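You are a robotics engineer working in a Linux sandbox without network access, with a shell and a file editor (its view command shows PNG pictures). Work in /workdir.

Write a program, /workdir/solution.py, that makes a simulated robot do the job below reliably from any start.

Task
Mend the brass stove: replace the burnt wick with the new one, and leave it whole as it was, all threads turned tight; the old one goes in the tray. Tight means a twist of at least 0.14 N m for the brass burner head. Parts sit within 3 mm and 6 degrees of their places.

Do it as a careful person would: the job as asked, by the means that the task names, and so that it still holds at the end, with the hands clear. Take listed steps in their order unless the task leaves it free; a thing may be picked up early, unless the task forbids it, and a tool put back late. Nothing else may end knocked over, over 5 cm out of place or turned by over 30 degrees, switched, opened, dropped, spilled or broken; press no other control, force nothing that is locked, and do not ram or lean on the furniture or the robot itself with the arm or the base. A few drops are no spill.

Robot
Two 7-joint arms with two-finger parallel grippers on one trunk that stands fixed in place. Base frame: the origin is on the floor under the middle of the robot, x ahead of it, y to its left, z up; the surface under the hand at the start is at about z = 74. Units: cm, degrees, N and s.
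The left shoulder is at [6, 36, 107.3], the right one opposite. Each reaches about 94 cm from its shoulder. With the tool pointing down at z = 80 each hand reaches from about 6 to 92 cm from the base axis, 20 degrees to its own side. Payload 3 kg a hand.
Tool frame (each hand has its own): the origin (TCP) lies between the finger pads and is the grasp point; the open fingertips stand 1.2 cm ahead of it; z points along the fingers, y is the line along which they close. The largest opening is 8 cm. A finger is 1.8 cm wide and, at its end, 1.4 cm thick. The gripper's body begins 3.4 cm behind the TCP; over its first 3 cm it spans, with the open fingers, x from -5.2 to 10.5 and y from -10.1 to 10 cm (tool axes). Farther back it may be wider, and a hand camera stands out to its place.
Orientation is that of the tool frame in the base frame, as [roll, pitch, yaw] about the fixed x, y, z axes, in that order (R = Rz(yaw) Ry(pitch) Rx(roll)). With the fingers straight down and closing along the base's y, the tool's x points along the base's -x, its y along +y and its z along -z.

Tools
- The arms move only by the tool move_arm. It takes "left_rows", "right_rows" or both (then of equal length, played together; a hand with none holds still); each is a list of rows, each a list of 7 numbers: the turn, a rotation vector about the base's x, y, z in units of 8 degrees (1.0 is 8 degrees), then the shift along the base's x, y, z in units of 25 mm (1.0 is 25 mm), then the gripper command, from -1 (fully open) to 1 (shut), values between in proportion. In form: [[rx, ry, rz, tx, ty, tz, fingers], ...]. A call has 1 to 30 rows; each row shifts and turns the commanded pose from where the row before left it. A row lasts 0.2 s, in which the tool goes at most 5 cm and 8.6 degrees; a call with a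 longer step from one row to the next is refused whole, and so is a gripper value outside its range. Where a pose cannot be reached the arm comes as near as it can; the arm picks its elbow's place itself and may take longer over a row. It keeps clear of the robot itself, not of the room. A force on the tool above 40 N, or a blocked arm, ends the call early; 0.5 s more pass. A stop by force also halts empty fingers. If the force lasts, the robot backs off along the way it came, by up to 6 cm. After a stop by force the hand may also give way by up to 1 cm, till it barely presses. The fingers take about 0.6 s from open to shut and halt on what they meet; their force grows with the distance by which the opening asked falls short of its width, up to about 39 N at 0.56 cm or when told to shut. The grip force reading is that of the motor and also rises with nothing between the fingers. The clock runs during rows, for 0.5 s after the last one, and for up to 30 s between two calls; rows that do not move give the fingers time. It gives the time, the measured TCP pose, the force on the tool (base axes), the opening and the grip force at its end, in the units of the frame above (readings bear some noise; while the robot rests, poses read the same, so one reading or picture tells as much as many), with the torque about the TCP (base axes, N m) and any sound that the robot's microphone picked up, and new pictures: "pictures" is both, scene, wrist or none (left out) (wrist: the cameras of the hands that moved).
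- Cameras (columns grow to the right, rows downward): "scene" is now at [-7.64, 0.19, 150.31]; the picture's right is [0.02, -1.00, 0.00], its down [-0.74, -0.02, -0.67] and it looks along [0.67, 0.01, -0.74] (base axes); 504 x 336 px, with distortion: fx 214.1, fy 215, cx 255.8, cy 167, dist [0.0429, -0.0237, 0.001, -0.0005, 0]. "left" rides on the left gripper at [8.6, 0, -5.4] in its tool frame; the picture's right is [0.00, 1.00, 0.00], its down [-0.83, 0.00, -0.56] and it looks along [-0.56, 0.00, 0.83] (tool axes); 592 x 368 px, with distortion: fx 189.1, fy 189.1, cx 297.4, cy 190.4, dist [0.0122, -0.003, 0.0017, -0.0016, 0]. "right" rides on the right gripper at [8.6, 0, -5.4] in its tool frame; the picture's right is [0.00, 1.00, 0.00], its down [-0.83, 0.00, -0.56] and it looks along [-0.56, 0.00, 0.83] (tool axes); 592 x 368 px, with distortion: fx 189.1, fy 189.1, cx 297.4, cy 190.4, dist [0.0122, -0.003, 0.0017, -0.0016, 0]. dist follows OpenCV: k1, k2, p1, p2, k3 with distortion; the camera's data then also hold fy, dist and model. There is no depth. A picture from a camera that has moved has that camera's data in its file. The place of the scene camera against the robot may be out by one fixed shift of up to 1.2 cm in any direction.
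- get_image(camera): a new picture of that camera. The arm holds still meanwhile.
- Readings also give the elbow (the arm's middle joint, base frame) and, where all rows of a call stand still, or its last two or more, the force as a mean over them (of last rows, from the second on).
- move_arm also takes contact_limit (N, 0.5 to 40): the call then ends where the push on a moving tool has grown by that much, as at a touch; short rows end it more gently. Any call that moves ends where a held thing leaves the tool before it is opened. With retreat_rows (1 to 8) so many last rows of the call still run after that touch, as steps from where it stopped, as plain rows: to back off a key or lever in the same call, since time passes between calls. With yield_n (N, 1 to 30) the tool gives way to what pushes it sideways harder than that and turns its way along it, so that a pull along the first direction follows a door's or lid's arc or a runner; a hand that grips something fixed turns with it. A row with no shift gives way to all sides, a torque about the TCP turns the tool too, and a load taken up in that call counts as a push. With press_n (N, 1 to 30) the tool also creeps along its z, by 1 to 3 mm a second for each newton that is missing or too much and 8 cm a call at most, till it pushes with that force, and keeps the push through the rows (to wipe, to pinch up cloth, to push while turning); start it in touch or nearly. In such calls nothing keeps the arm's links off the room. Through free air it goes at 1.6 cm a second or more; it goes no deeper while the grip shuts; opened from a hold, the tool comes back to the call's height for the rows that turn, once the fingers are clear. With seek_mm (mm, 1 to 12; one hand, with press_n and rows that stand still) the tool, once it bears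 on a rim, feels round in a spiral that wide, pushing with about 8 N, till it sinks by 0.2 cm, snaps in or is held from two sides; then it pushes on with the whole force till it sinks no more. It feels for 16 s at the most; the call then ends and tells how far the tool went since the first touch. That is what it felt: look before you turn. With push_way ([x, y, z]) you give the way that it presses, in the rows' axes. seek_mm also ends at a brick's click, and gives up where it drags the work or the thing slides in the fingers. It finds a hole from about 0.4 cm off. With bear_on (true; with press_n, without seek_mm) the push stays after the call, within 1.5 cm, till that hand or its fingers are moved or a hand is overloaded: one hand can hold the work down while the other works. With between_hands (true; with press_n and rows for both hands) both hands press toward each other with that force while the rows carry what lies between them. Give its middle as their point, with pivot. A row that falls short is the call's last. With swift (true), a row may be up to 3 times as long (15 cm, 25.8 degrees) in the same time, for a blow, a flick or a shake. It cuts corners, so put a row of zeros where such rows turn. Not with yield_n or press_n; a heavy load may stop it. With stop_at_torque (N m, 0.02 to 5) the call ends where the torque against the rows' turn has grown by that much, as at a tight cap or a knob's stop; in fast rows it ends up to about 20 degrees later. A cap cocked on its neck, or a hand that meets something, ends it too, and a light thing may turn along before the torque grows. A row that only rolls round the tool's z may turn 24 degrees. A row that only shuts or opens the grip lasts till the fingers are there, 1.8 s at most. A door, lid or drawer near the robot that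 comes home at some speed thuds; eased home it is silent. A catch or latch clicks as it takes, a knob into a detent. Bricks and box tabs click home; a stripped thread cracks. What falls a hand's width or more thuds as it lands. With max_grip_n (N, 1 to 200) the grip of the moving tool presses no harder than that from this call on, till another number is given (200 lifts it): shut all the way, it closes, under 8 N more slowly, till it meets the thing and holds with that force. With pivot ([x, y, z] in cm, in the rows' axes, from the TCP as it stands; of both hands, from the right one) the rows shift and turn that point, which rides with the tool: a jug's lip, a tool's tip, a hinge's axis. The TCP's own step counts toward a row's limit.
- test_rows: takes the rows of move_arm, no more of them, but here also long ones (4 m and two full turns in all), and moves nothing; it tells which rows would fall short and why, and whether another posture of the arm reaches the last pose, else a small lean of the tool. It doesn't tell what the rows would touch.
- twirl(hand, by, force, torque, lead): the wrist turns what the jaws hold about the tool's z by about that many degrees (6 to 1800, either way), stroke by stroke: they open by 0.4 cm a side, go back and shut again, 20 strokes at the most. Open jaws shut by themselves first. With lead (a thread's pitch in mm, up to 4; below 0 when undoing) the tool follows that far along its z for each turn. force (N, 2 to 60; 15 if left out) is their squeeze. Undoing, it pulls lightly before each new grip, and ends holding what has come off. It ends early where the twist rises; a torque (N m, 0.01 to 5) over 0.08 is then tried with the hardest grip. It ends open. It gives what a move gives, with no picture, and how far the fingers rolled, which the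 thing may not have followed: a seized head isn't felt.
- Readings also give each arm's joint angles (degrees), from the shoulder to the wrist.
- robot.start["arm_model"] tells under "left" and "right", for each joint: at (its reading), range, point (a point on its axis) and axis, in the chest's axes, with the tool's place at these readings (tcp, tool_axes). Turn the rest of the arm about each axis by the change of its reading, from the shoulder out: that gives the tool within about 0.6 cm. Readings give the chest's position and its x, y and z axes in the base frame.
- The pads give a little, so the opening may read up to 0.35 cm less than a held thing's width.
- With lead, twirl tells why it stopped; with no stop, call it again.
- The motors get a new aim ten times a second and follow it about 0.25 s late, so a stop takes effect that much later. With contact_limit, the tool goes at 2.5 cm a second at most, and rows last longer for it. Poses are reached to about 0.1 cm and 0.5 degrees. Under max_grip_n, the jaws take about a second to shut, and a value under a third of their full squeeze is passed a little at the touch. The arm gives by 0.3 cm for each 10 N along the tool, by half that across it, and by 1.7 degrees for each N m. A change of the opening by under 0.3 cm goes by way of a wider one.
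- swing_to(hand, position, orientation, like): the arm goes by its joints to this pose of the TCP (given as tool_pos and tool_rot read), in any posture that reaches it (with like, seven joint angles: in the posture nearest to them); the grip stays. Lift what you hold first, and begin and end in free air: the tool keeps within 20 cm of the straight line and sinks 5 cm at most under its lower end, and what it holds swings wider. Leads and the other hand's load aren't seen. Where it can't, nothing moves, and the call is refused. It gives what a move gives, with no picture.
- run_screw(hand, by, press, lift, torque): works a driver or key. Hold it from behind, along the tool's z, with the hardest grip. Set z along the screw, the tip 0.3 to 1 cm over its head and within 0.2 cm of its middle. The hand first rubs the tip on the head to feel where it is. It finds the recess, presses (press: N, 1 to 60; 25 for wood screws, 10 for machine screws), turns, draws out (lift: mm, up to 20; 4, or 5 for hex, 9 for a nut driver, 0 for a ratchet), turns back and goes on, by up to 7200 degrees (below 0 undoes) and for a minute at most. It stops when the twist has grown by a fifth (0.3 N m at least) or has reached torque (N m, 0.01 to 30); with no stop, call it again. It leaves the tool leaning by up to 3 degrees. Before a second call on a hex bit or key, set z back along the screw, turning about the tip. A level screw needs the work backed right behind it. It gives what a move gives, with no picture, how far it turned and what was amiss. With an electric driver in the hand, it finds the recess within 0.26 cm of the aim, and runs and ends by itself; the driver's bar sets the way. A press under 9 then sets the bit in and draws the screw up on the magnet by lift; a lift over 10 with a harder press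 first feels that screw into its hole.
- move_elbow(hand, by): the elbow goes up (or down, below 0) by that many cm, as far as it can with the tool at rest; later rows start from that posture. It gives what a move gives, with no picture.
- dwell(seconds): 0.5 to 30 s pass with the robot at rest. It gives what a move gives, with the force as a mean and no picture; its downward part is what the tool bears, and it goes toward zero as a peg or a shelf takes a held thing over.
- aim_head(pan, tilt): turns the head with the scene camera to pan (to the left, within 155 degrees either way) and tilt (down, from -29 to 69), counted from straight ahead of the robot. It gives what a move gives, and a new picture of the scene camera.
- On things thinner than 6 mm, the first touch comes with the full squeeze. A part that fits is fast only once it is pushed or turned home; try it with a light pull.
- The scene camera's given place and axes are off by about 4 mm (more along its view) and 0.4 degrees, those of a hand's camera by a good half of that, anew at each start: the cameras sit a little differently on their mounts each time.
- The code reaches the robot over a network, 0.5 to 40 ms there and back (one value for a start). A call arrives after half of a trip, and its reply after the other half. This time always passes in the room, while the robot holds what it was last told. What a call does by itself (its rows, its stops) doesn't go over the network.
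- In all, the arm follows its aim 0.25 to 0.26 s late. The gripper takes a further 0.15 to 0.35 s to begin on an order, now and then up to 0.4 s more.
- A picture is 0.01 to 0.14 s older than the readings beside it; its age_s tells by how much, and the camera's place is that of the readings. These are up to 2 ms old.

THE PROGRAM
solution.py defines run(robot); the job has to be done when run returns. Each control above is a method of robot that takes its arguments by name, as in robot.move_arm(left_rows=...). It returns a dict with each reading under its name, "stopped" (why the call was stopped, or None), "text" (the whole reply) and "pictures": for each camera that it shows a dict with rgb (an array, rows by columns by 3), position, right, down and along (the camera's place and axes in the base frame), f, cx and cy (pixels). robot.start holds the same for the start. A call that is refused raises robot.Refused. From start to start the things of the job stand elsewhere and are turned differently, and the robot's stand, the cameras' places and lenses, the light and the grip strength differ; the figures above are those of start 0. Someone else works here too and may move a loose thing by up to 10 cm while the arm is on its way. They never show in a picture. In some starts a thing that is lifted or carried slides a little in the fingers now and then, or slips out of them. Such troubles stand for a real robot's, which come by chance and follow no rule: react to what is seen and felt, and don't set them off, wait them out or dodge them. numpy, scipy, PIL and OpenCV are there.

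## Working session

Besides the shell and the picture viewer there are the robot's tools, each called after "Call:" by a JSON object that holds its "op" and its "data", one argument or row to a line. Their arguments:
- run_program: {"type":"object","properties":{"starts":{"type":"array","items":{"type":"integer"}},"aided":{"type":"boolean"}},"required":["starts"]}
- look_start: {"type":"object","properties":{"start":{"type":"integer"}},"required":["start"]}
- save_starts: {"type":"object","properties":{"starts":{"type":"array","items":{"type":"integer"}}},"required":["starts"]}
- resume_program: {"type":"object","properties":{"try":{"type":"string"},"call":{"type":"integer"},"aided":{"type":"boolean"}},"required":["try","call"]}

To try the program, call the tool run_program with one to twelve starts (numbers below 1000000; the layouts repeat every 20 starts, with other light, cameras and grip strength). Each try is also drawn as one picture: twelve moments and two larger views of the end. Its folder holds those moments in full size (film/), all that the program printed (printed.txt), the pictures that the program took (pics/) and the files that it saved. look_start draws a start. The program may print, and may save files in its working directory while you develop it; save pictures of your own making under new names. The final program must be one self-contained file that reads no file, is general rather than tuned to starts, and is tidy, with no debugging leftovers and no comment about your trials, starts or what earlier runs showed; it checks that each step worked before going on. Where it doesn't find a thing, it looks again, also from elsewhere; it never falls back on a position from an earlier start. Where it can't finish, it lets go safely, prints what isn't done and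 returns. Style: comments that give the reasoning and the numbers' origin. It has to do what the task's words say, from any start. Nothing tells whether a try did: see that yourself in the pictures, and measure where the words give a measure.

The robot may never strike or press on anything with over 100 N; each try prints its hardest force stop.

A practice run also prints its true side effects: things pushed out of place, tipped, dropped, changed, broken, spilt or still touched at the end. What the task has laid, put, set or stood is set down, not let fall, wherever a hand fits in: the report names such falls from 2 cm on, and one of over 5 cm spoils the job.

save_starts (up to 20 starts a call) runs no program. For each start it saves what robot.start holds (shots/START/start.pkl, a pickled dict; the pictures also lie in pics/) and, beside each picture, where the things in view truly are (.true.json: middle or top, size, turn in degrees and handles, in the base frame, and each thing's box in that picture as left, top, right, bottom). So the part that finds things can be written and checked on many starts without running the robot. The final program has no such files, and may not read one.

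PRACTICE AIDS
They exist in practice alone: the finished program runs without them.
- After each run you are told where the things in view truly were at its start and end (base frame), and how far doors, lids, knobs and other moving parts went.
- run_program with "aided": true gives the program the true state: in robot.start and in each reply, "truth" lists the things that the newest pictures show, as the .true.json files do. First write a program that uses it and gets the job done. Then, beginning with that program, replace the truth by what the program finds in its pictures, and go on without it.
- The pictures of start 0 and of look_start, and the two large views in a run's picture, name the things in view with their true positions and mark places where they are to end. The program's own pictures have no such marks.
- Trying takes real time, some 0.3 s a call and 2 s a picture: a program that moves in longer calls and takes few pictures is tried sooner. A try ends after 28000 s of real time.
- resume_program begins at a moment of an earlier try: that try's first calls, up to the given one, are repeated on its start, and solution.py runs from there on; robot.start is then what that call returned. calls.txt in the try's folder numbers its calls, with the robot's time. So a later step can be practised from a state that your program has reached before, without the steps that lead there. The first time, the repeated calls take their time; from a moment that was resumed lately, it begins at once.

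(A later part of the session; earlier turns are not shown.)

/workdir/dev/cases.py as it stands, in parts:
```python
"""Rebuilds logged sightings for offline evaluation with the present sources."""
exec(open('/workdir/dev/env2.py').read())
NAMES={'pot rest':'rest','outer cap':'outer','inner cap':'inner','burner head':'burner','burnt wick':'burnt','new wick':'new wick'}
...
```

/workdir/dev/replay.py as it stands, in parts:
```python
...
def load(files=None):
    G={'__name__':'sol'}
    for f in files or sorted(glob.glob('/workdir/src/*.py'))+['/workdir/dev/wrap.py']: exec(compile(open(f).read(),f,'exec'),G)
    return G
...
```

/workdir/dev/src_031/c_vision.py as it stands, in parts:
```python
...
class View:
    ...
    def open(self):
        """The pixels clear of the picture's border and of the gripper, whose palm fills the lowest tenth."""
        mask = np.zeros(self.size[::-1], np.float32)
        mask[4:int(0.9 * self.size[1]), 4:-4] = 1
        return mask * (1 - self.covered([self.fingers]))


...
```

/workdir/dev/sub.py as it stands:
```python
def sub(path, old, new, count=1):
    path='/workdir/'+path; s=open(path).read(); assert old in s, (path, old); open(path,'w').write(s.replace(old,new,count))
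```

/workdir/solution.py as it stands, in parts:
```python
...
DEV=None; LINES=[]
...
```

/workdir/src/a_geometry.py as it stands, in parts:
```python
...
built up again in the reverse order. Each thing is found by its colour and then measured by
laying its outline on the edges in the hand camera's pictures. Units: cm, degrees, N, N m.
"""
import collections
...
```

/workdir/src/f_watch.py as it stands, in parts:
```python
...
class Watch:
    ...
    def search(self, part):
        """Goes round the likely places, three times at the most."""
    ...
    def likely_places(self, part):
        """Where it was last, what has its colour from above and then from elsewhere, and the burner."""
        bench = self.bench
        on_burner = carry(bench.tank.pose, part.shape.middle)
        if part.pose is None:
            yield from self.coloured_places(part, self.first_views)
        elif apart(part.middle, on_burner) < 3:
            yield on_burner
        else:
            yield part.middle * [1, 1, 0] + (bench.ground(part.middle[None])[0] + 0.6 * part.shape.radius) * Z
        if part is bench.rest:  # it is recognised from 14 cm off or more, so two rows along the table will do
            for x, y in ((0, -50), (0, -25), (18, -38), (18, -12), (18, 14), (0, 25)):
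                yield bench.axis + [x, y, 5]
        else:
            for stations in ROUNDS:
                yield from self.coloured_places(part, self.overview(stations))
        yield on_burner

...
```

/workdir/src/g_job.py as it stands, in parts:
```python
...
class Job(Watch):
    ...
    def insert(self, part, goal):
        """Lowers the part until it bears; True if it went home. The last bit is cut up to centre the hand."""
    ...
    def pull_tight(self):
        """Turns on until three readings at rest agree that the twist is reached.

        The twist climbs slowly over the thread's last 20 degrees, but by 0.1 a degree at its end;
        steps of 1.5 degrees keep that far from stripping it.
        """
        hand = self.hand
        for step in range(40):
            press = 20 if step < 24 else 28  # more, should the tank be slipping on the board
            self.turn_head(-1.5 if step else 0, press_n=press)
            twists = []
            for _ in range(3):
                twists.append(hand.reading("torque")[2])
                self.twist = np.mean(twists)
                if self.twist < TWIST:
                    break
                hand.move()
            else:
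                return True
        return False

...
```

Call:
{"op": "run_program", "data": {
  "starts": [313,314,315,316,317,318,319,320,321,322,323,324]
}}

```text
start 313: the program ran to its end; ended at 687 s after 312 calls; force stops 0; side effects: none; picture: runs/034_start313/film.png
truly, at the start (base frame, cm): new wick middle [54.3, -20.8, 74.6], turned 123.0 degrees; drilled outer cap middle [60.5, 3.0, 87.9], turned -90.0 degrees; three legged pot rest middle [60.6, 3.0, 84.6], turned -90.0 degrees; brass burner head middle [60.5, 3.0, 86.2], turned -90.0 degrees; burnt wick middle [60.5, 3.0, 82.6], turned -90.0 degrees; scrap tray top [59.9, 29.9, 74.4], turned -108.0 degrees; tray middle [59.9, 29.9, 75.3], turned -108.0 degrees; brass stove tank middle [59.7, 3.0, 80.1], turned -90.0 degrees; brass stove project board middle [59.5, 1.0, 75.0], turned -90.0 degrees
truly, at the end (base frame, cm): new wick middle [61.4, 3.5, 82.6], turned 128.0 degrees; drilled outer cap middle [61.3, 3.5, 87.9], turned -90.0 degrees; three legged pot rest middle [61.3, 3.5, 84.6], turned -82.0 degrees; brass burner head middle [61.3, 3.5, 86.2], turned -9.0 degrees; burnt wick middle [59.7, 29.9, 75.0], turned -106.0 degrees; scrap tray top [60.0, 29.9, 74.4], turned -108.0 degrees; tray middle [60.0, 29.9, 75.3], turned -108.0 degrees
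The wick is replaced, the head is tight at 0.23 N m, and the old wick is in the tray.
time 686.8 calls 312

start 314: the program ran to its end; ended at 647 s after 308 calls; force stops 0; side effects: none; picture: runs/034_start314/film.png
truly, at the start (base frame, cm): new wick middle [43.1, -24.1, 75.6], turned -37.0 degrees; drilled outer cap middle [55.5, -12.0, 87.9], turned -90.0 degrees; three legged pot rest middle [55.6, -12.0, 84.6], turned -90.0 degrees; brass burner head middle [55.5, -12.0, 86.2], turned -90.0 degrees; burnt wick middle [55.5, -12.0, 82.6], turned -90.0 degrees; scrap tray top [49.9, 13.1, 74.4], turned -57.0 degrees; brass stove tank middle [54.7, -12.0, 80.1], turned -90.0 degrees; tray middle [49.9, 13.1, 75.3], turned -57.0 degrees; brass stove project board middle [54.5, -14.0, 75.0], turned -90.0 degrees
truly, at the end (base frame, cm): new wick middle [56.1, -10.8, 82.6], turned 153.0 degrees; drilled outer cap middle [56.0, -11.0, 87.9], turned -89.0 degrees; three legged pot rest middle [56.1, -11.0, 84.6], turned -83.0 degrees; brass burner head middle [56.1, -10.9, 86.2], turned -14.0 degrees; burnt wick middle [49.9, 13.0, 75.0], turned -52.0 degrees; scrap tray top [49.9, 13.1, 74.4], turned -57.0 degrees
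The wick is replaced, the head is tight at 0.23 N m, and the old wick is in the tray.
time 647.4 calls 308

start 315: the program ran to its end; ended at 765 s after 344 calls; force stops 0; side effects: none; picture: runs/034_start315/film.png
truly, at the start (base frame, cm): new wick middle [46.9, -19.1, 75.8], turned 50.0 degrees; drilled outer cap middle [55.5, -7.0, 87.9], turned -90.0 degrees; three legged pot rest middle [55.6, -7.0, 84.6], turned -90.0 degrees; brass burner head middle [55.5, -7.0, 86.2], turned -90.0 degrees; burnt wick middle [55.5, -7.0, 82.6], turned -90.0 degrees; scrap tray top [47.4, 16.2, 74.4], turned -95.0 degrees; tray middle [47.4, 16.2, 75.3], turned -95.0 degrees; brass stove tank middle [54.7, -7.0, 80.1], turned -90.0 degrees; brass stove project board middle [54.5, -9.0, 75.0], turned -90.0 degrees; red lead middle [73.4, 16.0, 74.3]; brass stove leaflet middle [86.2, -20.5, 87.3], turned -87.0 degrees; grey lead middle [73.4, 30.0, 74.2]; red plug middle [85.2, 13.0, 74.6], turned -90.0 degrees
truly, at the end (base frame, cm): new wick middle [56.0, -6.6, 82.6], turned 38.0 degrees; drilled outer cap middle [55.9, -6.7, 87.9], turned -90.0 degrees; three legged pot rest middle [56.1, -6.7, 84.6], turned -86.0 degrees; brass burner head middle [56.0, -6.7, 86.2], turned 31.0 degrees; burnt wick middle [47.2, 16.2, 75.0], turned -92.0 degrees; scrap tray top [47.4, 16.2, 74.4], turned -95.0 degrees
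Trying to put on the burner head: the burner head is not where it was
Trying to put on the outer cap: it is not seen to sit in its place
The wick is replaced, the head is tight at 0.40 N m, and the old wick is in the tray.
time 765.3 calls 344

start 316: the program ran to its end; ended at 698 s after 325 calls; force stops 0; side effects: none; picture: runs/034_start316/film.png
truly, at the start (base frame, cm): new wick middle [48.8, -18.9, 75.8], turned 99.0 degrees; drilled outer cap middle [60.5, -2.0, 87.9], turned -90.0 degrees; three legged pot rest middle [60.6, -2.0, 84.6], turned -90.0 degrees; brass burner head middle [60.5, -2.0, 86.2], turned -90.0 degrees; burnt wick middle [60.5, -2.0, 82.6], turned -90.0 degrees; scrap tray top [60.9, 23.3, 74.4], turned -85.0 degrees; tray middle [60.9, 23.3, 75.3], turned -85.0 degrees; brass stove tank middle [59.7, -2.0, 80.1], turned -90.0 degrees; brass stove project board middle [59.5, -4.0, 75.0], turned -90.0 degrees; red lead middle [78.4, 21.0, 74.3]
truly, at the end (base frame, cm): new wick middle [61.2, -1.3, 82.6], turned 102.0 degrees; drilled outer cap middle [61.3, -1.4, 87.9], turned -90.0 degrees; three legged pot rest middle [61.3, -1.4, 84.6], turned -84.0 degrees; brass burner head middle [61.2, -1.3, 86.2], turned -14.0 degrees; burnt wick middle [60.6, 23.3, 75.0], turned -82.0 degrees; scrap tray top [60.9, 23.3, 74.4], turned -85.0 degrees
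The wick is replaced, the head is tight at 0.37 N m, and the old wick is in the tray.
time 697.5 calls 325

start 317: the program ran to its end; ended at 712 s after 341 calls; force stops 0; side effects: none; picture: runs/034_start317/film.png
truly, at the start (base frame, cm): new wick middle [47.2, -33.1, 74.6], turned -1.0 degrees; drilled outer cap middle [55.5, -7.0, 87.9], turned -90.0 degrees; three legged pot rest middle [55.6, -7.0, 84.6], turned -90.0 degrees; brass burner head middle [55.5, -7.0, 86.2], turned -90.0 degrees; burnt wick middle [55.5, -7.0, 82.6], turned -90.0 degrees; scrap tray top [54.8, 19.1, 74.4], turned -102.0 degrees; tray middle [54.8, 19.1, 75.3], turned -102.0 degrees; red lead middle [73.4, 16.0, 74.3]; brass stove tank middle [54.7, -7.0, 80.1], turned -90.0 degrees; brass stove project board middle [54.5, -9.0, 75.0], turned -90.0 degrees; grey lead middle [73.4, 30.0, 74.2]; brass stove leaflet middle [87.5, -33.5, 87.3], turned -95.0 degrees
truly, at the end (base frame, cm): new wick middle [55.9, -6.4, 82.6], turned -108.0 degrees; drilled outer cap middle [55.9, -6.4, 87.9], turned -90.0 degrees; three legged pot rest middle [56.0, -6.4, 84.6], turned -85.0 degrees; brass burner head middle [55.9, -6.4, 86.2], turned -7.0 degrees; burnt wick middle [54.7, 19.2, 75.0], turned -99.0 degrees; scrap tray top [54.8, 19.2, 74.4], turned -102.0 degrees
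Trying to put on the new wick: it slipped out of the fingers
The wick is replaced, the head is tight at 0.39 N m, and the old wick is in the tray.
time 712.0 calls 341

start 318: the program ran to its end; ended at 643 s after 302 calls; force stops 0; side effects: none; picture: runs/034_start318/film.png
truly, at the start (base frame, cm): new wick middle [46.3, -29.0, 74.6], turned -49.0 degrees; drilled outer cap middle [55.5, -7.0, 87.9], turned -90.0 degrees; three legged pot rest middle [55.6, -7.0, 84.6], turned -90.0 degrees; brass burner head middle [55.5, -7.0, 86.2], turned -90.0 degrees; burnt wick middle [55.5, -7.0, 82.6], turned -90.0 degrees; scrap tray top [48.0, 21.1, 74.4], turned -94.0 degrees; tray middle [48.0, 21.1, 75.3], turned -94.0 degrees; brass stove tank middle [54.7, -7.0, 80.1], turned -90.0 degrees; red lead middle [73.4, 16.0, 74.3]; brass stove project board middle [54.5, -9.0, 75.0], turned -90.0 degrees; grey lead middle [73.4, 30.0, 74.2]; red plug middle [85.2, 13.0, 74.6], turned -90.0 degrees; red plug middle [85.2, 19.0, 74.6], turned -90.0 degrees
truly, at the end (base frame, cm): new wick middle [55.9, -7.0, 82.6], turned -107.0 degrees; drilled outer cap middle [55.9, -6.9, 87.9], turned -90.0 degrees; three legged pot rest middle [56.0, -6.9, 84.6], turned -85.0 degrees; brass burner head middle [55.9, -6.9, 86.2], turned -15.0 degrees; burnt wick middle [47.8, 21.2, 75.0], turned -90.0 degrees; scrap tray top [48.0, 21.1, 74.4], turned -94.0 degrees
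The wick is replaced, the head is tight at 0.30 N m, and the old wick is in the tray.
time 642.9 calls 302

start 319: the program ran to its end; ended at 721 s after 336 calls; force stops 0; side effects: none; picture: runs/034_start319/film.png
truly, at the start (base frame, cm): new wick middle [67.7, -14.0, 75.8], turned -11.0 degrees; drilled outer cap middle [65.5, -2.0, 87.9], turned -90.0 degrees; three legged pot rest middle [65.6, -2.0, 84.6], turned -90.0 degrees; brass burner head middle [65.5, -2.0, 86.2], turned -90.0 degrees; burnt wick middle [65.5, -2.0, 82.6], turned -90.0 degrees; scrap tray top [60.7, 24.2, 74.4], turned -83.0 degrees; tray middle [60.7, 24.2, 75.3], turned -83.0 degrees; brass stove tank middle [64.7, -2.0, 80.1], turned -90.0 degrees; brass stove project board middle [64.5, -4.0, 75.0], turned -90.0 degrees
truly, at the end (base frame, cm): new wick middle [66.6, -1.6, 82.6], turned -87.0 degrees; drilled outer cap middle [66.6, -1.6, 87.9], turned -89.0 degrees; three legged pot rest middle [66.6, -1.6, 84.6], turned -87.0 degrees; brass burner head middle [66.5, -1.6, 86.2], turned -17.0 degrees; burnt wick middle [60.5, 24.2, 75.0], turned -79.0 degrees; scrap tray top [60.6, 24.2, 74.4], turned -83.0 degrees
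Trying to put on the outer cap: it slipped out of the fingers
The wick is replaced, the head is tight at 0.33 N m, and the old wick is in the tray.
time 721.4 calls 336

start 320: the program ran to its end; ended at 673 s after 312 calls; force stops 0; side effects: none; picture: runs/034_start320/film.png
truly, at the start (base frame, cm): new wick middle [48.9, -31.2, 75.5], turned 170.0 degrees; drilled outer cap middle [60.5, -12.0, 87.9], turned -90.0 degrees; three legged pot rest middle [60.6, -12.0, 84.6], turned -90.0 degrees; brass burner head middle [60.5, -12.0, 86.2], turned -90.0 degrees; burnt wick middle [60.5, -12.0, 82.6], turned -90.0 degrees; scrap tray top [59.0, 16.2, 74.4], turned -61.0 degrees; tray middle [59.0, 16.2, 75.3], turned -61.0 degrees; brass stove tank middle [59.7, -12.0, 80.1], turned -90.0 degrees; red lead middle [78.4, 11.0, 74.3]; brass stove project board middle [59.5, -14.0, 75.0], turned -90.0 degrees; grey lead middle [78.4, 25.0, 74.2]; brass stove leaflet middle [92.4, -36.5, 87.3], turned -84.0 degrees; red plug middle [90.2, 8.0, 74.6], turned -90.0 degrees; red plug middle [90.2, 14.0, 74.6], turned -90.0 degrees
truly, at the end (base frame, cm): new wick middle [60.6, -12.3, 82.6], turned -113.0 degrees; drilled outer cap middle [60.6, -12.2, 87.9], turned -90.0 degrees; three legged pot rest middle [60.7, -12.2, 84.6], turned -85.0 degrees; brass burner head middle [60.6, -12.2, 86.2], turned -7.0 degrees; burnt wick middle [58.8, 16.2, 75.0], turned -60.0 degrees; scrap tray top [59.0, 16.3, 74.4], turned -61.0 degrees
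The wick is replaced, the head is tight at 0.23 N m, and the old wick is in the tray.
time 673.0 calls 312

start 321: the program ran to its end; ended at 732 s after 342 calls; force stops 0; side effects: none; picture: runs/034_start321/film.png
truly, at the start (base frame, cm): new wick middle [49.0, -32.3, 75.3], turned -60.0 degrees; drilled outer cap middle [55.5, -12.0, 87.9], turned -90.0 degrees; three legged pot rest middle [55.6, -12.0, 84.6], turned -90.0 degrees; brass burner head middle [55.5, -12.0, 86.2], turned -90.0 degrees; burnt wick middle [55.5, -12.0, 82.6], turned -90.0 degrees; scrap tray top [50.2, 16.7, 74.4], turned -110.0 degrees; red lead middle [73.4, 11.0, 74.3]; grey lead middle [73.4, 25.0, 74.2]; tray middle [50.2, 16.7, 75.3], turned -110.0 degrees; red plug middle [85.2, 14.0, 74.6], turned -90.0 degrees; red plug middle [85.2, 8.0, 74.6], turned -90.0 degrees; grey plug middle [85.1, 22.0, 74.5], turned -90.0 degrees; grey plug middle [85.1, 28.0, 74.5], turned -90.0 degrees; yellow lead middle [73.3, 39.0, 74.3]; brass stove tank middle [54.7, -12.0, 80.1], turned -90.0 degrees; yellow plug middle [85.3, 36.0, 74.6], turned -90.0 degrees
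truly, at the end (base frame, cm): new wick middle [56.1, -12.0, 82.6], turned -153.0 degrees; drilled outer cap middle [56.0, -11.9, 87.9], turned -90.0 degrees; three legged pot rest middle [56.2, -11.9, 84.6], turned -84.0 degrees; brass burner head middle [56.1, -11.9, 86.2], turned -10.0 degrees; burnt wick middle [50.0, 16.6, 75.0], turned -108.0 degrees; scrap tray top [50.2, 16.6, 74.4], turned -110.0 degrees
Trying to put on the outer cap: it is not seen to sit in its place
The wick is replaced, the head is tight at 0.24 N m, and the old wick is in the tray.
time 732.3 calls 342

start 322: the program ran to its end; ended at 701 s after 324 calls; force stops 0; side effects: none; picture: runs/034_start322/film.png
truly, at the start (base frame, cm): new wick middle [62.3, -18.6, 75.8], turned -56.0 degrees; drilled outer cap middle [65.5, -2.0, 87.9], turned -90.0 degrees; three legged pot rest middle [65.6, -2.0, 84.6], turned -90.0 degrees; brass burner head middle [65.5, -2.0, 86.2], turned -90.0 degrees; burnt wick middle [65.5, -2.0, 82.6], turned -90.0 degrees; scrap tray top [64.7, 21.0, 74.4], turned -100.0 degrees; tray middle [64.7, 21.0, 75.3], turned -100.0 degrees; brass stove tank middle [64.7, -2.0, 80.1], turned -90.0 degrees
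truly, at the end (base frame, cm): new wick middle [65.8, -1.2, 82.6], turned -52.0 degrees; drilled outer cap middle [65.8, -1.3, 87.9], turned -90.0 degrees; three legged pot rest middle [65.9, -1.2, 84.6], turned -80.0 degrees; brass burner head middle [65.9, -1.2, 86.2], turned -9.0 degrees; burnt wick middle [64.6, 21.1, 75.0], turned -93.0 degrees; scrap tray top [64.7, 21.0, 74.4], turned -100.0 degrees
The wick is replaced, the head is tight at 0.22 N m, and the old wick is in the tray.
time 701.3 calls 324

start 323: the program ran to its end; ended at 697 s after 320 calls; force stops 0; side effects: none; picture: runs/034_start323/film.png
truly, at the start (base frame, cm): new wick middle [66.4, -18.1, 75.8], turned -152.0 degrees; drilled outer cap middle [65.5, -7.0, 87.9], turned -90.0 degrees; three legged pot rest middle [65.6, -7.0, 84.6], turned -90.0 degrees; brass burner head middle [65.5, -7.0, 86.2], turned -90.0 degrees; burnt wick middle [65.5, -7.0, 82.6], turned -90.0 degrees; scrap tray top [64.1, 20.1, 74.4], turned -107.0 degrees; tray middle [64.1, 20.1, 75.3], turned -107.0 degrees; brass stove tank middle [64.7, -7.0, 80.1], turned -90.0 degrees; brass stove project board middle [64.5, -9.0, 75.0], turned -90.0 degrees; red lead middle [83.4, 16.0, 74.3]; grey lead middle [83.4, 30.0, 74.2]
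truly, at the end (base frame, cm): new wick middle [66.1, -7.0, 82.6], turned 121.0 degrees; drilled outer cap middle [66.2, -6.9, 87.9], turned -90.0 degrees; three legged pot rest middle [66.2, -6.8, 84.6], turned -85.0 degrees; brass burner head middle [66.1, -6.9, 86.2], turned -14.0 degrees; burnt wick middle [63.8, 20.2, 75.0], turned -104.0 degrees; scrap tray top [64.1, 20.1, 74.4], turned -107.0 degrees
The wick is replaced, the head is tight at 0.30 N m, and the old wick is in the tray.
time 696.6 calls 320

start 324: the program ran to its end; ended at 649 s after 307 calls; force stops 0; side effects: none; picture: runs/034_start324/film.png
truly, at the start (base frame, cm): new wick middle [47.0, -32.4, 75.2], turned 13.0 degrees; drilled outer cap middle [55.5, -12.0, 87.9], turned -90.0 degrees; three legged pot rest middle [55.6, -12.0, 84.6], turned -90.0 degrees; brass burner head middle [55.5, -12.0, 86.2], turned -90.0 degrees; burnt wick middle [55.5, -12.0, 82.6], turned -90.0 degrees; scrap tray top [51.3, 14.4, 74.4], turned -66.0 degrees; brass stove tank middle [54.7, -12.0, 80.1], turned -90.0 degrees; tray middle [51.3, 14.4, 75.3], turned -66.0 degrees; brass stove project board middle [54.5, -14.0, 75.0], turned -90.0 degrees; red lead middle [73.4, 11.0, 74.3]
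truly, at the end (base frame, cm): new wick middle [55.9, -11.9, 82.6], turned 107.0 degrees; drilled outer cap middle [55.8, -11.8, 87.9], turned -90.0 degrees; three legged pot rest middle [56.0, -11.9, 84.6], turned -84.0 degrees; brass burner head middle [55.9, -11.8, 86.2], turned -14.0 degrees; burnt wick middle [51.2, 14.4, 75.0], turned -62.0 degrees; scrap tray top [51.3, 14.4, 74.4], turned -66.0 degrees
The wick is replaced, the head is tight at 0.30 N m, and the old wick is in the tray.
time 649.1 calls 307
```

```bash
cd /workdir && grep -h "heard" runs/034*/trace.txt | cut -c1-150; grep "insert .* False" runs/034*/trace.txt | cut -c1-170; grep -A3 "sight outer cap.*tilt [5-9]" runs/034*/trace.txt | cut -c1-190 | head -12; python - <<'E'
import glob,pickle,numpy as np
np.set_printoptions(precision=2,suppress=True,linewidth=250)
for d in sorted(glob.glob('/workdir/runs/034*')):
    log=pickle.load(open(d+'/log.pkl','rb')); ref=[l for l in log if isinstance(l[2],str)]; log=[l for l in log if not isinstance(l[2],str) and 'right_torque' in l[2]]
    F=max(np.linalg.norm(r[s+'_wrist_force']) for _,_,r in log for s in('left','right')); T=max(abs(r['right_torque'][2]) for _,_,r in log)
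    Fn=max(np.linalg.norm(r[s+'_wrist_force']) for _,k,r in log for s in('left','right') if 'contact_limit' in k)
    print(d[-8:],'refused',len(ref),'maxF %.1f touch %.1f maxT %.2f'%(F,Fn,T),log[-1][2]['left_tool_pos'],log[-1][2]['right_tool_pos'])
E
```

```text
start313 refused 0 maxF 23.0 touch 3.4 maxT 0.24 [42.12, 46.02, 112.03] [41.75, -45.96, 112.06]
start314 refused 0 maxF 22.2 touch 3.1 maxT 0.27 [41.94, 46.15, 111.84] [41.87, -46.23, 111.99]
start315 refused 0 maxF 22.8 touch 3.4 maxT 0.44 [42.11, 45.98, 112.03] [42.2, -46.04, 111.75]
start316 refused 0 maxF 21.3 touch 2.2 maxT 0.41 [41.89, 45.86, 112.09] [42.0, -45.89, 112.01]
start317 refused 0 maxF 22.7 touch 2.6 maxT 0.44 [41.92, 45.94, 112.07] [42.27, -46.21, 111.88]
start318 refused 0 maxF 22.8 touch 3.2 maxT 0.41 [41.9, 45.83, 112.06] [41.95, -45.86, 111.94]
start319 refused 0 maxF 23.7 touch 2.5 maxT 0.40 [41.96, 45.98, 112.04] [41.89, -46.08, 111.95]
start320 refused 0 maxF 21.9 touch 2.3 maxT 0.29 [42.04, 45.9, 112.15] [42.03, -46.01, 111.88]
start321 refused 0 maxF 21.6 touch 2.4 maxT 0.26 [42.08, 45.92, 111.77] [41.92, -46.2, 111.84]
start322 refused 0 maxF 21.6 touch 2.5 maxT 0.25 [42.01, 45.99, 112.12] [42.07, -46.08, 112.06]
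start323 refused 0 maxF 22.0 touch 2.1 maxT 0.34 [42.01, 45.9, 112.21] [41.98, -45.96, 112.0]
start324 refused 0 maxF 22.1 touch 3.1 maxT 0.34 [42.02, 46.03, 112.03] [41.87, -45.85, 111.97]
```

```bash
cd /workdir && for s in 315 321; do grep -B3 -A2 "RAISED Mishap it is not seen" runs/034_start$s/trace.txt | cut -c1-190; done; grep -A4 "slipped" runs/034_start31[79]/trace.txt | cut -c1-190; grep -c . runs/034_start319/trace.txt; python - <<'E'
import pickle,re,collections,glob
c=collections.Counter()
for d in sorted(glob.glob('/workdir/runs/034*')):
    for n,k,r in pickle.load(open(d+'/log.pkl','rb')):
        if isinstance(r,str): continue
        for l in r['text'].split('\n'):
            if re.search('sound|thud|click|crack|micro',l): c[d[-3:],l[:100]]+=1
print(c)
E
```

```text
#304 t666 insert outer cap True miss [-0.06  0.01  0.04 -0.05 -0.1   0.  ] F[-0.4  0.3  0.8] [] 0.0s
#308 t672 sight_stove [55.97 -6.65 75.19] yaw 4.2 [1.13] 0.9s
#308 t672 sight outer cap [55.98 -6.61 87.73]  [1.77] 0.4s
#308 t672 put_on ['outer cap'] RAISED Mishap it is not seen to sit in its place [1.14, 1.13, 1.77]
#314 t684 recognise outer cap near [55.97 -6.65 87.84] True (array([55.86, -6.7 , 87.83]), 3, '') [1.8, 0.0] 5.5s
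#314 t684 search ======== outer cap [1.8, 0.0] 5.8s
#304 t635 insert outer cap True miss [-0.02 -0.    0.    0.29 -0.    0.  ] F[-0.2 -0.4 -0.1] [] 0.0s
#308 t641 sight_stove [ 56.09 -11.93  75.16] yaw 5.6 [1.23] 1.0s
#308 t641 sight outer cap [ 56.11 -11.89  87.73]  [1.83] 0.4s
#308 t641 put_on ['outer cap'] RAISED Mishap it is not seen to sit in its place [1.22, 1.23, 1.83]
#314 t653 recognise outer cap near [ 56.09 -11.93  87.81] True (array([ 55.98, -11.94,  87.82]), 2, '') [1.91, 0.0] 5.5s
#314 t653 search ======== outer cap [1.91, 0.0] 5.8s
runs/034_start317/trace.txt:#162 t356 put_on ['new wick'] RAISED Mishap it slipped out of the fingers [2.03]
runs/034_start317/trace.txt-#169 t366 recognise new wick near [ 52.66 -16.81  76.35] False  [] 0.3s
runs/034_start317/trace.txt-#185 t397 recognise new wick near [ 49.5  -28.02  75.08] True (array([ 49.03, -27.96,  74.58]), 0, '') [2.04, 2.07] 5.8s
runs/034_start317/trace.txt-#185 t397 search ======== new wick [2.04, 2.07] 7.4s
runs/034_start317/trace.txt-#187 t407 sight new wick [ 49.03 -27.9   74.58]  [1.95] 0.1s
--
runs/034_start319/trace.txt:#285 t599 put_on ['outer cap'] RAISED Mishap it slipped out of the fingers [1.65]
runs/034_start319/trace.txt-#291 t608 recognise outer cap near [ 65.47 -25.89  75.39] True (array([ 65.35, -25.98,  75.42]), 0, '') [1.96, 1.95] 6.3s
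runs/034_start319/trace.txt-#291 t608 search ======== outer cap [1.96, 1.95] 6.6s
runs/034_start319/trace.txt-#293 t621 sight outer cap [ 65.41 -26.01  75.42]  [1.64] 0.1s
runs/034_start319/trace.txt-#296 t627 grip outer cap at [ 65.39 -25.94  75.94   0.1    0.    -0.  ] F[-0.6 -0.7 -0.1] T[ 0.03  0.02 -0.02] op 3.67 [1.64] 0.2s
153
Counter()
```

```bash
cd /workdir && cat > /tmp/e6.py <<'E'
import sys; sys.path.insert(0,'/workdir/dev')
from sub import sub
A,B,C,D,E,F,G=['src/'+n for n in 'a_geometry.py b_shapes.py c_vision.py d_hand.py e_bench.py f_watch.py g_job.py'.split()]
sub(G,'''        The twist climbs slowly over the thread's last 20 degrees, but by 0.1 a degree at its end;
        steps of 1.5 degrees keep that far from stripping it.
''','''        The twist climbs slowly over the thread's last 20 degrees, but by over 0.1 a degree at its
        end, so the steps are small.
''')
sub(F,'''# it is recognised from 14 cm off or more, so two rows along the table will do''','''# its ring is found within 21 cm of a place, so two rows along the table will do''')
sub(A,'''laying its outline on the edges in the hand camera's pictures. Units: cm, degrees, N, N m.
''','''laying its outline on the edges in the hand camera's pictures. The next step always follows from
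what is known of the bench, so a thing that has slipped or been moved is searched for and taken
up again where it lies. Units: cm, degrees, N, N m.
''')
E
python /tmp/e6.py; ./mk.sh; awk 'length>120{print FILENAME": "FNR": "$0}' solution.py; grep -c "DEV\|pickle\|truth" solution.py; cp solution.py dev/cand_035.py; sed -n 1,18p solution.py; tail -32 solution.py
```

```text
1851 solution.py
0
"""Replaces the burnt wick of the brass stove.

The stove is taken apart from the top (pot rest, outer cap, inner cap, burner head, wick) and
built up again in the reverse order. Each thing is found by its colour and then measured by
laying its outline on the edges in the hand camera's pictures. The next step always follows from
what is known of the bench, so a thing that has slipped or been moved is searched for and taken
up again where it lies. Units: cm, degrees, N, N m.
"""
import collections
import contextlib
import copy
import functools
import itertools

import cv2
import numpy as np
from scipy.spatial.transform import Rotation

    def withdraw(self):
        """Leaves nothing in the fingers and the hands clear, whatever may still go wrong."""
        load = self.hand.load
        steps_ = [lambda: self.park(load)] if load and not load.seated else []
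        for step in (*steps_, self.lower_and_let_go, lambda: self.travel(self.hand.home)):
            try:
                step()
            except (Mishap, Stuck, self.robot.Refused) as mishap:
                print(f"Withdrawing: {mishap}")

    def undone(self):
        bench = self.bench
        if bench.tray.pose is None:
            return ["nothing was begun"]
        missing = [f"the {part.name} is not on the stove" for part in bench.parts
                   if part is not bench.burnt and not part.seated]
        if not bench.tight:
            missing.append("the head is not tight")
        if bench.burnt.lost or not bench.in_tray(bench.burnt):
            missing.append("the burnt wick is not in the tray")
        return missing


def run(robot):
    job = Job(robot)
    try:
        job.work()
        print(f"The wick is replaced, the head is tight at {job.twist:.2f} N m, and the old wick is in the tray.")
    except Exception as reason:  # Stuck, or anything unforeseen: either way the job ends in good order
        print(f"Stopped: {reason}. Not done: {'; '.join(job.undone()) or 'the last check'}.")
    finally:
        job.withdraw()
```

Call:
{"op": "run_program", "data": {
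  "starts": [4005,4006,4007,4008,4009,4010,4011,4012,4013,4014]
}}

```text
start 4005: the program ran to its end; ended at 856 s after 376 calls; force stops 0; side effects: none; picture: runs/035_start4005/film.png
truly, at the start (base frame, cm): new wick middle [68.2, -42.3, 74.6], turned -85.0 degrees; drilled outer cap middle [70.5, -17.0, 87.9], turned -90.0 degrees; three legged pot rest middle [70.6, -17.0, 84.6], turned -90.0 degrees; brass burner head middle [70.5, -17.0, 86.2], turned -90.0 degrees; burnt wick middle [70.5, -17.0, 82.6], turned -90.0 degrees; scrap tray top [63.3, 10.4, 74.4], turned -73.0 degrees; tray middle [63.3, 10.4, 75.3], turned -73.0 degrees
truly, at the end (base frame, cm): new wick middle [70.9, -16.8, 82.6], turned -82.0 degrees; drilled outer cap middle [70.9, -16.8, 87.9], turned -90.0 degrees; three legged pot rest middle [70.9, -16.8, 84.6], turned -84.0 degrees; brass burner head middle [70.9, -16.8, 86.2], turned 28.0 degrees; burnt wick middle [63.2, 10.4, 75.0], turned -69.0 degrees; scrap tray top [63.3, 10.4, 74.4], turned -73.0 degrees
Trying to put on the burner head: it slipped out of the fingers
Trying to put on the burner head: it slipped out of the fingers
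Trying to put on the pot rest: it slipped out of the fingers
The wick is replaced, the head is tight at 0.23 N m, and the old wick is in the tray.

start 4006: the program ran to its end; ended at 664 s after 308 calls; force stops 0; side effects: none; picture: runs/035_start4006/film.png
truly, at the start (base frame, cm): new wick middle [51.2, -14.9, 75.8], turned -81.0 degrees; drilled outer cap middle [60.5, -2.0, 87.9], turned -90.0 degrees; three legged pot rest middle [60.6, -2.0, 84.6], turned -90.0 degrees; brass burner head middle [60.5, -2.0, 86.2], turned -90.0 degrees; burnt wick middle [60.5, -2.0, 82.6], turned -90.0 degrees; scrap tray top [58.5, 22.1, 74.4], turned -75.0 degrees; brass stove tank middle [59.7, -2.0, 80.1], turned -90.0 degrees; tray middle [58.5, 22.1, 75.3], turned -75.0 degrees; brass stove project board middle [59.5, -4.0, 75.0], turned -90.0 degrees; red lead middle [78.4, 21.0, 74.3]
truly, at the end (base frame, cm): new wick middle [61.2, -1.4, 82.6], turned -97.0 degrees; drilled outer cap middle [61.2, -1.3, 87.9], turned -90.0 degrees; three legged pot rest middle [61.2, -1.4, 84.6], turned -88.0 degrees; brass burner head middle [61.2, -1.4, 86.2], turned -17.0 degrees; burnt wick middle [58.5, 22.2, 75.0], turned -73.0 degrees; scrap tray top [58.5, 22.2, 74.4], turned -75.0 degrees
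The wick is replaced, the head is tight at 0.31 N m, and the old wick is in the tray.

start 4007: the program ran to its end; ended at 596 s after 219 calls; force stops 0; side effects: ps rest on the floor; picture: runs/035_start4007/film.png
truly, at the start (base frame, cm): new wick middle [43.7, -23.6, 74.6], turned 24.0 degrees; drilled outer cap middle [50.5, 3.0, 87.9], turned -90.0 degrees; three legged pot rest middle [50.6, 3.0, 84.6], turned -90.0 degrees; brass burner head middle [50.5, 3.0, 86.2], turned -90.0 degrees; burnt wick middle [50.5, 3.0, 82.6], turned -90.0 degrees; scrap tray top [44.5, 27.0, 74.4], turned -91.0 degrees; brass stove leaflet middle [82.7, -24.1, 87.3], turned -103.0 degrees; tray middle [44.5, 27.0, 75.3], turned -91.0 degrees; brass stove tank middle [49.7, 3.0, 80.1], turned -90.0 degrees; red lead middle [68.4, 26.0, 74.3]; brass stove project board middle [49.5, 1.0, 75.0], turned -90.0 degrees; grey lead middle [68.4, 40.0, 74.2]
truly, at the end (base frame, cm): new wick middle [43.7, -23.6, 74.6], turned 24.0 degrees; drilled outer cap middle [50.4, 3.1, 87.9], turned -90.0 degrees; three legged pot rest middle [45.6, 13.2, 5.2], turned -127.0 degrees; brass burner head middle [50.5, 3.0, 86.2], turned -90.0 degrees; burnt wick middle [50.4, 3.1, 82.6], turned -90.0 degrees; scrap tray top [44.5, 27.0, 74.4], turned -91.0 degrees; tray middle [44.5, 27.0, 75.3], turned -91.0 degrees
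Trying to take off the pot rest: it slipped out of the fingers
Stopped: the pot rest is not to be found within reach. Not done: the pot rest is not on the stove; the new wick is not on the stove; the burnt wick is not in the tray.

start 4008: the program ran to its end; ended at 696 s after 330 calls; force stops 0; side effects: none; picture: runs/035_start4008/film.png
truly, at the start (base frame, cm): new wick middle [46.3, -27.0, 74.6], turned -125.0 degrees; drilled outer cap middle [60.5, -12.0, 87.9], turned -90.0 degrees; three legged pot rest middle [60.6, -12.0, 84.6], turned -90.0 degrees; brass burner head middle [60.5, -12.0, 86.2], turned -90.0 degrees; burnt wick middle [60.5, -12.0, 82.6], turned -90.0 degrees; scrap tray top [58.4, 16.0, 74.4], turned -120.0 degrees; tray middle [58.4, 16.0, 75.3], turned -120.0 degrees; brass stove tank middle [59.7, -12.0, 80.1], turned -90.0 degrees; brass stove project board middle [59.5, -14.0, 75.0], turned -90.0 degrees; grey lead middle [78.4, 25.0, 74.2]; red lead middle [78.4, 11.0, 74.3]; yellow lead middle [78.3, 39.0, 74.3]; red plug middle [90.2, 14.0, 74.6], turned -90.0 degrees; grey plug middle [90.1, 22.0, 74.5], turned -90.0 degrees
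truly, at the end (base frame, cm): new wick middle [61.5, -11.1, 82.6], turned -122.0 degrees; drilled outer cap middle [61.5, -11.2, 87.9], turned -90.0 degrees; three legged pot rest middle [61.5, -11.1, 84.6], turned -82.0 degrees; brass burner head middle [61.5, -11.1, 86.2], turned -14.0 degrees; burnt wick middle [58.4, 16.3, 75.0], turned -116.0 degrees; scrap tray top [58.4, 16.0, 74.4], turned -120.0 degrees
Trying to put on the outer cap: it is not seen to sit in its place
The wick is replaced, the head is tight at 0.23 N m, and the old wick is in the tray.

start 4009: the program ran to its end; ended at 717 s after 331 calls; force stops 0; side effects: none; picture: runs/035_start4009/film.png
truly, at the start (base frame, cm): new wick middle [51.2, -22.6, 74.6], turned -21.0 degrees; drilled outer cap middle [65.5, -2.0, 87.9], turned -90.0 degrees; three legged pot rest middle [65.6, -2.0, 84.6], turned -90.0 degrees; brass burner head middle [65.5, -2.0, 86.2], turned -90.0 degrees; burnt wick middle [65.5, -2.0, 82.6], turned -90.0 degrees; scrap tray top [63.5, 23.3, 74.4], turned -90.0 degrees; tray middle [63.5, 23.3, 75.3], turned -90.0 degrees; brass stove tank middle [64.7, -2.0, 80.1], turned -90.0 degrees; brass stove project board middle [64.5, -4.0, 75.0], turned -90.0 degrees; red lead middle [83.4, 21.0, 74.3]
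truly, at the end (base frame, cm): new wick middle [66.1, -0.7, 82.6], turned -24.0 degrees; drilled outer cap middle [66.1, -0.9, 87.9], turned -90.0 degrees; three legged pot rest middle [66.1, -0.8, 84.6], turned -88.0 degrees; brass burner head middle [66.1, -0.8, 86.2], turned -19.0 degrees; burnt wick middle [63.3, 23.3, 75.0], turned -85.0 degrees; scrap tray top [63.5, 23.3, 74.4], turned -90.0 degrees
The wick is replaced, the head is tight at 0.40 N m, and the old wick is in the tray.

start 4010: the program ran to its end; ended at 662 s after 305 calls; force stops 0; side effects: none; picture: runs/035_start4010/film.png
truly, at the start (base frame, cm): new wick middle [64.0, -21.7, 75.8], turned 99.0 degrees; drilled outer cap middle [65.5, -7.0, 87.9], turned -90.0 degrees; three legged pot rest middle [65.6, -7.0, 84.6], turned -90.0 degrees; brass burner head middle [65.5, -7.0, 86.2], turned -90.0 degrees; burnt wick middle [65.5, -7.0, 82.6], turned -90.0 degrees; scrap tray top [60.4, 18.6, 74.4], turned -73.0 degrees; tray middle [60.4, 18.6, 75.3], turned -73.0 degrees; brass stove tank middle [64.7, -7.0, 80.1], turned -90.0 degrees; red lead middle [83.4, 16.0, 74.3]; grey lead middle [83.4, 30.0, 74.2]
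truly, at the end (base frame, cm): new wick middle [65.7, -6.5, 82.6], turned 56.0 degrees; drilled outer cap middle [65.7, -6.5, 87.9], turned -90.0 degrees; three legged pot rest middle [65.8, -6.6, 84.6], turned -85.0 degrees; brass burner head middle [65.7, -6.5, 86.2], turned -28.0 degrees; burnt wick middle [60.3, 18.6, 75.0], turned -70.0 degrees; scrap tray top [60.4, 18.6, 74.4], turned -73.0 degrees
The wick is replaced, the head is tight at 0.32 N m, and the old wick is in the tray.

start 4011: the program ran to its end; ended at 660 s after 303 calls; force stops 0; side effects: none; picture: runs/035_start4011/film.png
truly, at the start (base frame, cm): new wick middle [58.2, -25.8, 75.8], turned 82.0 degrees; drilled outer cap middle [55.5, -12.0, 87.9], turned -90.0 degrees; three legged pot rest middle [55.6, -12.0, 84.6], turned -90.0 degrees; brass burner head middle [55.5, -12.0, 86.2], turned -90.0 degrees; burnt wick middle [55.5, -12.0, 82.6], turned -90.0 degrees; scrap tray top [54.2, 15.6, 74.4], turned -82.0 degrees; brass stove tank middle [54.7, -12.0, 80.1], turned -90.0 degrees; brass stove project board middle [54.5, -14.0, 75.0], turned -90.0 degrees; tray middle [54.2, 15.6, 75.3], turned -82.0 degrees; red lead middle [73.4, 11.0, 74.3]; grey lead middle [73.4, 25.0, 74.2]
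truly, at the end (base frame, cm): new wick middle [55.9, -12.0, 82.6], turned 23.0 degrees; drilled outer cap middle [55.9, -11.9, 87.9], turned -90.0 degrees; three legged pot rest middle [55.9, -11.9, 84.6], turned -86.0 degrees; brass burner head middle [55.9, -11.9, 86.2], turned -15.0 degrees; burnt wick middle [54.1, 15.7, 75.0], turned -80.0 degrees; scrap tray top [54.3, 15.6, 74.4], turned -82.0 degrees
The wick is replaced, the head is tight at 0.31 N m, and the old wick is in the tray.

start 4012: the program ran to its end; ended at 654 s after 291 calls; force stops 0; side effects: none; picture: runs/035_start4012/film.png
truly, at the start (base frame, cm): new wick middle [46.3, -27.5, 74.6], turned -71.0 degrees; drilled outer cap middle [60.5, -12.0, 87.9], turned -90.0 degrees; three legged pot rest middle [60.6, -12.0, 84.6], turned -90.0 degrees; brass burner head middle [60.5, -12.0, 86.2], turned -90.0 degrees; burnt wick middle [60.5, -12.0, 82.6], turned -90.0 degrees; scrap tray top [58.1, 15.2, 74.4], turned -104.0 degrees; tray middle [58.1, 15.2, 75.3], turned -104.0 degrees
truly, at the end (base frame, cm): new wick middle [61.1, -11.3, 82.6], turned -70.0 degrees; drilled outer cap middle [61.1, -11.4, 87.9], turned -90.0 degrees; three legged pot rest middle [61.1, -11.3, 84.6], turned -86.0 degrees; brass burner head middle [61.1, -11.4, 86.2], turned -9.0 degrees; burnt wick middle [58.0, 15.2, 75.0], turned -102.0 degrees; scrap tray top [58.1, 15.2, 74.4], turned -104.0 degrees
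The wick is replaced, the head is tight at 0.22 N m, and the old wick is in the tray.

start 4013: the program ran to its end; ended at 771 s after 338 calls; force stops 0; side effects: none; picture: runs/035_start4013/film.png
truly, at the start (base frame, cm): new wick middle [54.3, -20.8, 74.6], turned 123.0 degrees; drilled outer cap middle [60.5, 3.0, 87.9], turned -90.0 degrees; three legged pot rest middle [60.6, 3.0, 84.6], turned -90.0 degrees; brass burner head middle [60.5, 3.0, 86.2], turned -90.0 degrees; burnt wick middle [60.5, 3.0, 82.6], turned -90.0 degrees; scrap tray top [59.9, 29.9, 74.4], turned -108.0 degrees; tray middle [59.9, 29.9, 75.3], turned -108.0 degrees; brass stove tank middle [59.7, 3.0, 80.1], turned -90.0 degrees; brass stove project board middle [59.5, 1.0, 75.0], turned -90.0 degrees; brass stove leaflet middle [94.7, -30.1, 87.3], turned -79.0 degrees; red lead middle [78.4, 26.0, 74.3]; grey lead middle [78.4, 40.0, 74.2]
truly, at the end (base frame, cm): new wick middle [61.3, 3.2, 82.6], turned 126.0 degrees; drilled outer cap middle [61.3, 3.3, 87.9], turned -90.0 degrees; three legged pot rest middle [61.4, 3.2, 84.6], turned -83.0 degrees; brass burner head middle [61.3, 3.2, 86.2], turned -10.0 degrees; burnt wick middle [59.8, 29.9, 75.0], turned -105.0 degrees; scrap tray top [60.0, 29.9, 74.4], turned -108.0 degrees; tray middle [60.0, 29.9, 75.3], turned -108.0 degrees
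Trying to put on the pot rest: the pot rest is not where it was
The wick is replaced, the head is tight at 0.29 N m, and the old wick is in the tray.

start 4014: the program ran to its end; ended at 735 s after 326 calls; force stops 0; side effects: none; picture: runs/035_start4014/film.png
truly, at the start (base frame, cm): new wick middle [43.1, -24.1, 75.6], turned -37.0 degrees; drilled outer cap middle [55.5, -12.0, 87.9], turned -90.0 degrees; three legged pot rest middle [55.6, -12.0, 84.6], turned -90.0 degrees; brass burner head middle [55.5, -12.0, 86.2], turned -90.0 degrees; burnt wick middle [55.5, -12.0, 82.6], turned -90.0 degrees; scrap tray top [49.9, 13.1, 74.4], turned -57.0 degrees; tray middle [49.9, 13.1, 75.3], turned -57.0 degrees; brass stove tank middle [54.7, -12.0, 80.1], turned -90.0 degrees; red lead middle [73.4, 11.0, 74.3]; brass stove project board middle [54.5, -14.0, 75.0], turned -90.0 degrees; grey lead middle [73.4, 25.0, 74.2]
truly, at the end (base frame, cm): new wick middle [55.5, -11.7, 82.6], turned 154.0 degrees; drilled outer cap middle [55.6, -11.7, 87.9], turned -90.0 degrees; three legged pot rest middle [55.8, -11.7, 84.6], turned -86.0 degrees; brass burner head middle [55.6, -11.7, 86.2], turned -11.0 degrees; burnt wick middle [49.8, 13.0, 75.0], turned -55.0 degrees; scrap tray top [49.9, 13.1, 74.4], turned -57.0 degrees
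Trying to put on the inner cap: the inner cap is not where it was
Trying to put on the outer cap: it is not seen to sit in its place
The wick is replaced, the head is tight at 0.22 N m, and the old wick is in the tray.
```

```bash
cd /workdir && cp solution.py dev/good_035.py; ls runs/035_start4007/pics | grep png | head -30 | tr '\n' ' '; sed -n 30,52p runs/035_start4007/calls.txt | tr '\n' ';'; ls runs/035_start4007/film
```

```text
000_left.png 000_right.png 000_scene.png 003_right.png 007_right.png 009_right.png 012_right.png 014_right.png 017_right.png 019_right.png 022_right.png 025_right.png 027_right.png 030_right.png 032_right.png 035_right.png 038_right.png 040_right.png 043_right.png 047_right.png 055_right.png 058_right.png 061_right.png 063_right.png 067_right.png 069_right.png 072_right.png 075_right.png 077_right.png 080_right.png 30 71.3 s test_rows;31 74.7 s move_arm;32 74.7 s test_rows;33 78.0 s move_arm;34 84.7 s test_rows;35 85.6 s move_arm;36 90.5 s move_arm;37 94.0 s move_arm;38 95.1 s move_arm;39 95.9 s move_arm;40 97.2 s move_arm;41 97.2 s test_rows;42 99.5 s move_arm;43 99.5 s test_rows;44 100.5 s move_arm;45 102.6 s move_arm;46 102.6 s test_rows;47 106.0 s move_arm;48 106.0 s test_rows;49 109.3 s move_arm;50 117.8 s test_rows;51 123.2 s move_arm;52 123.2 s test_rows;00_0s.png
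01_23s.png
02_63s.png
03_85s.png
04_109s.png
05_146s.png
06_187s.png
07_246s.png
08_317s.png
09_377s.png
10_479s.png
11_596s.png
```

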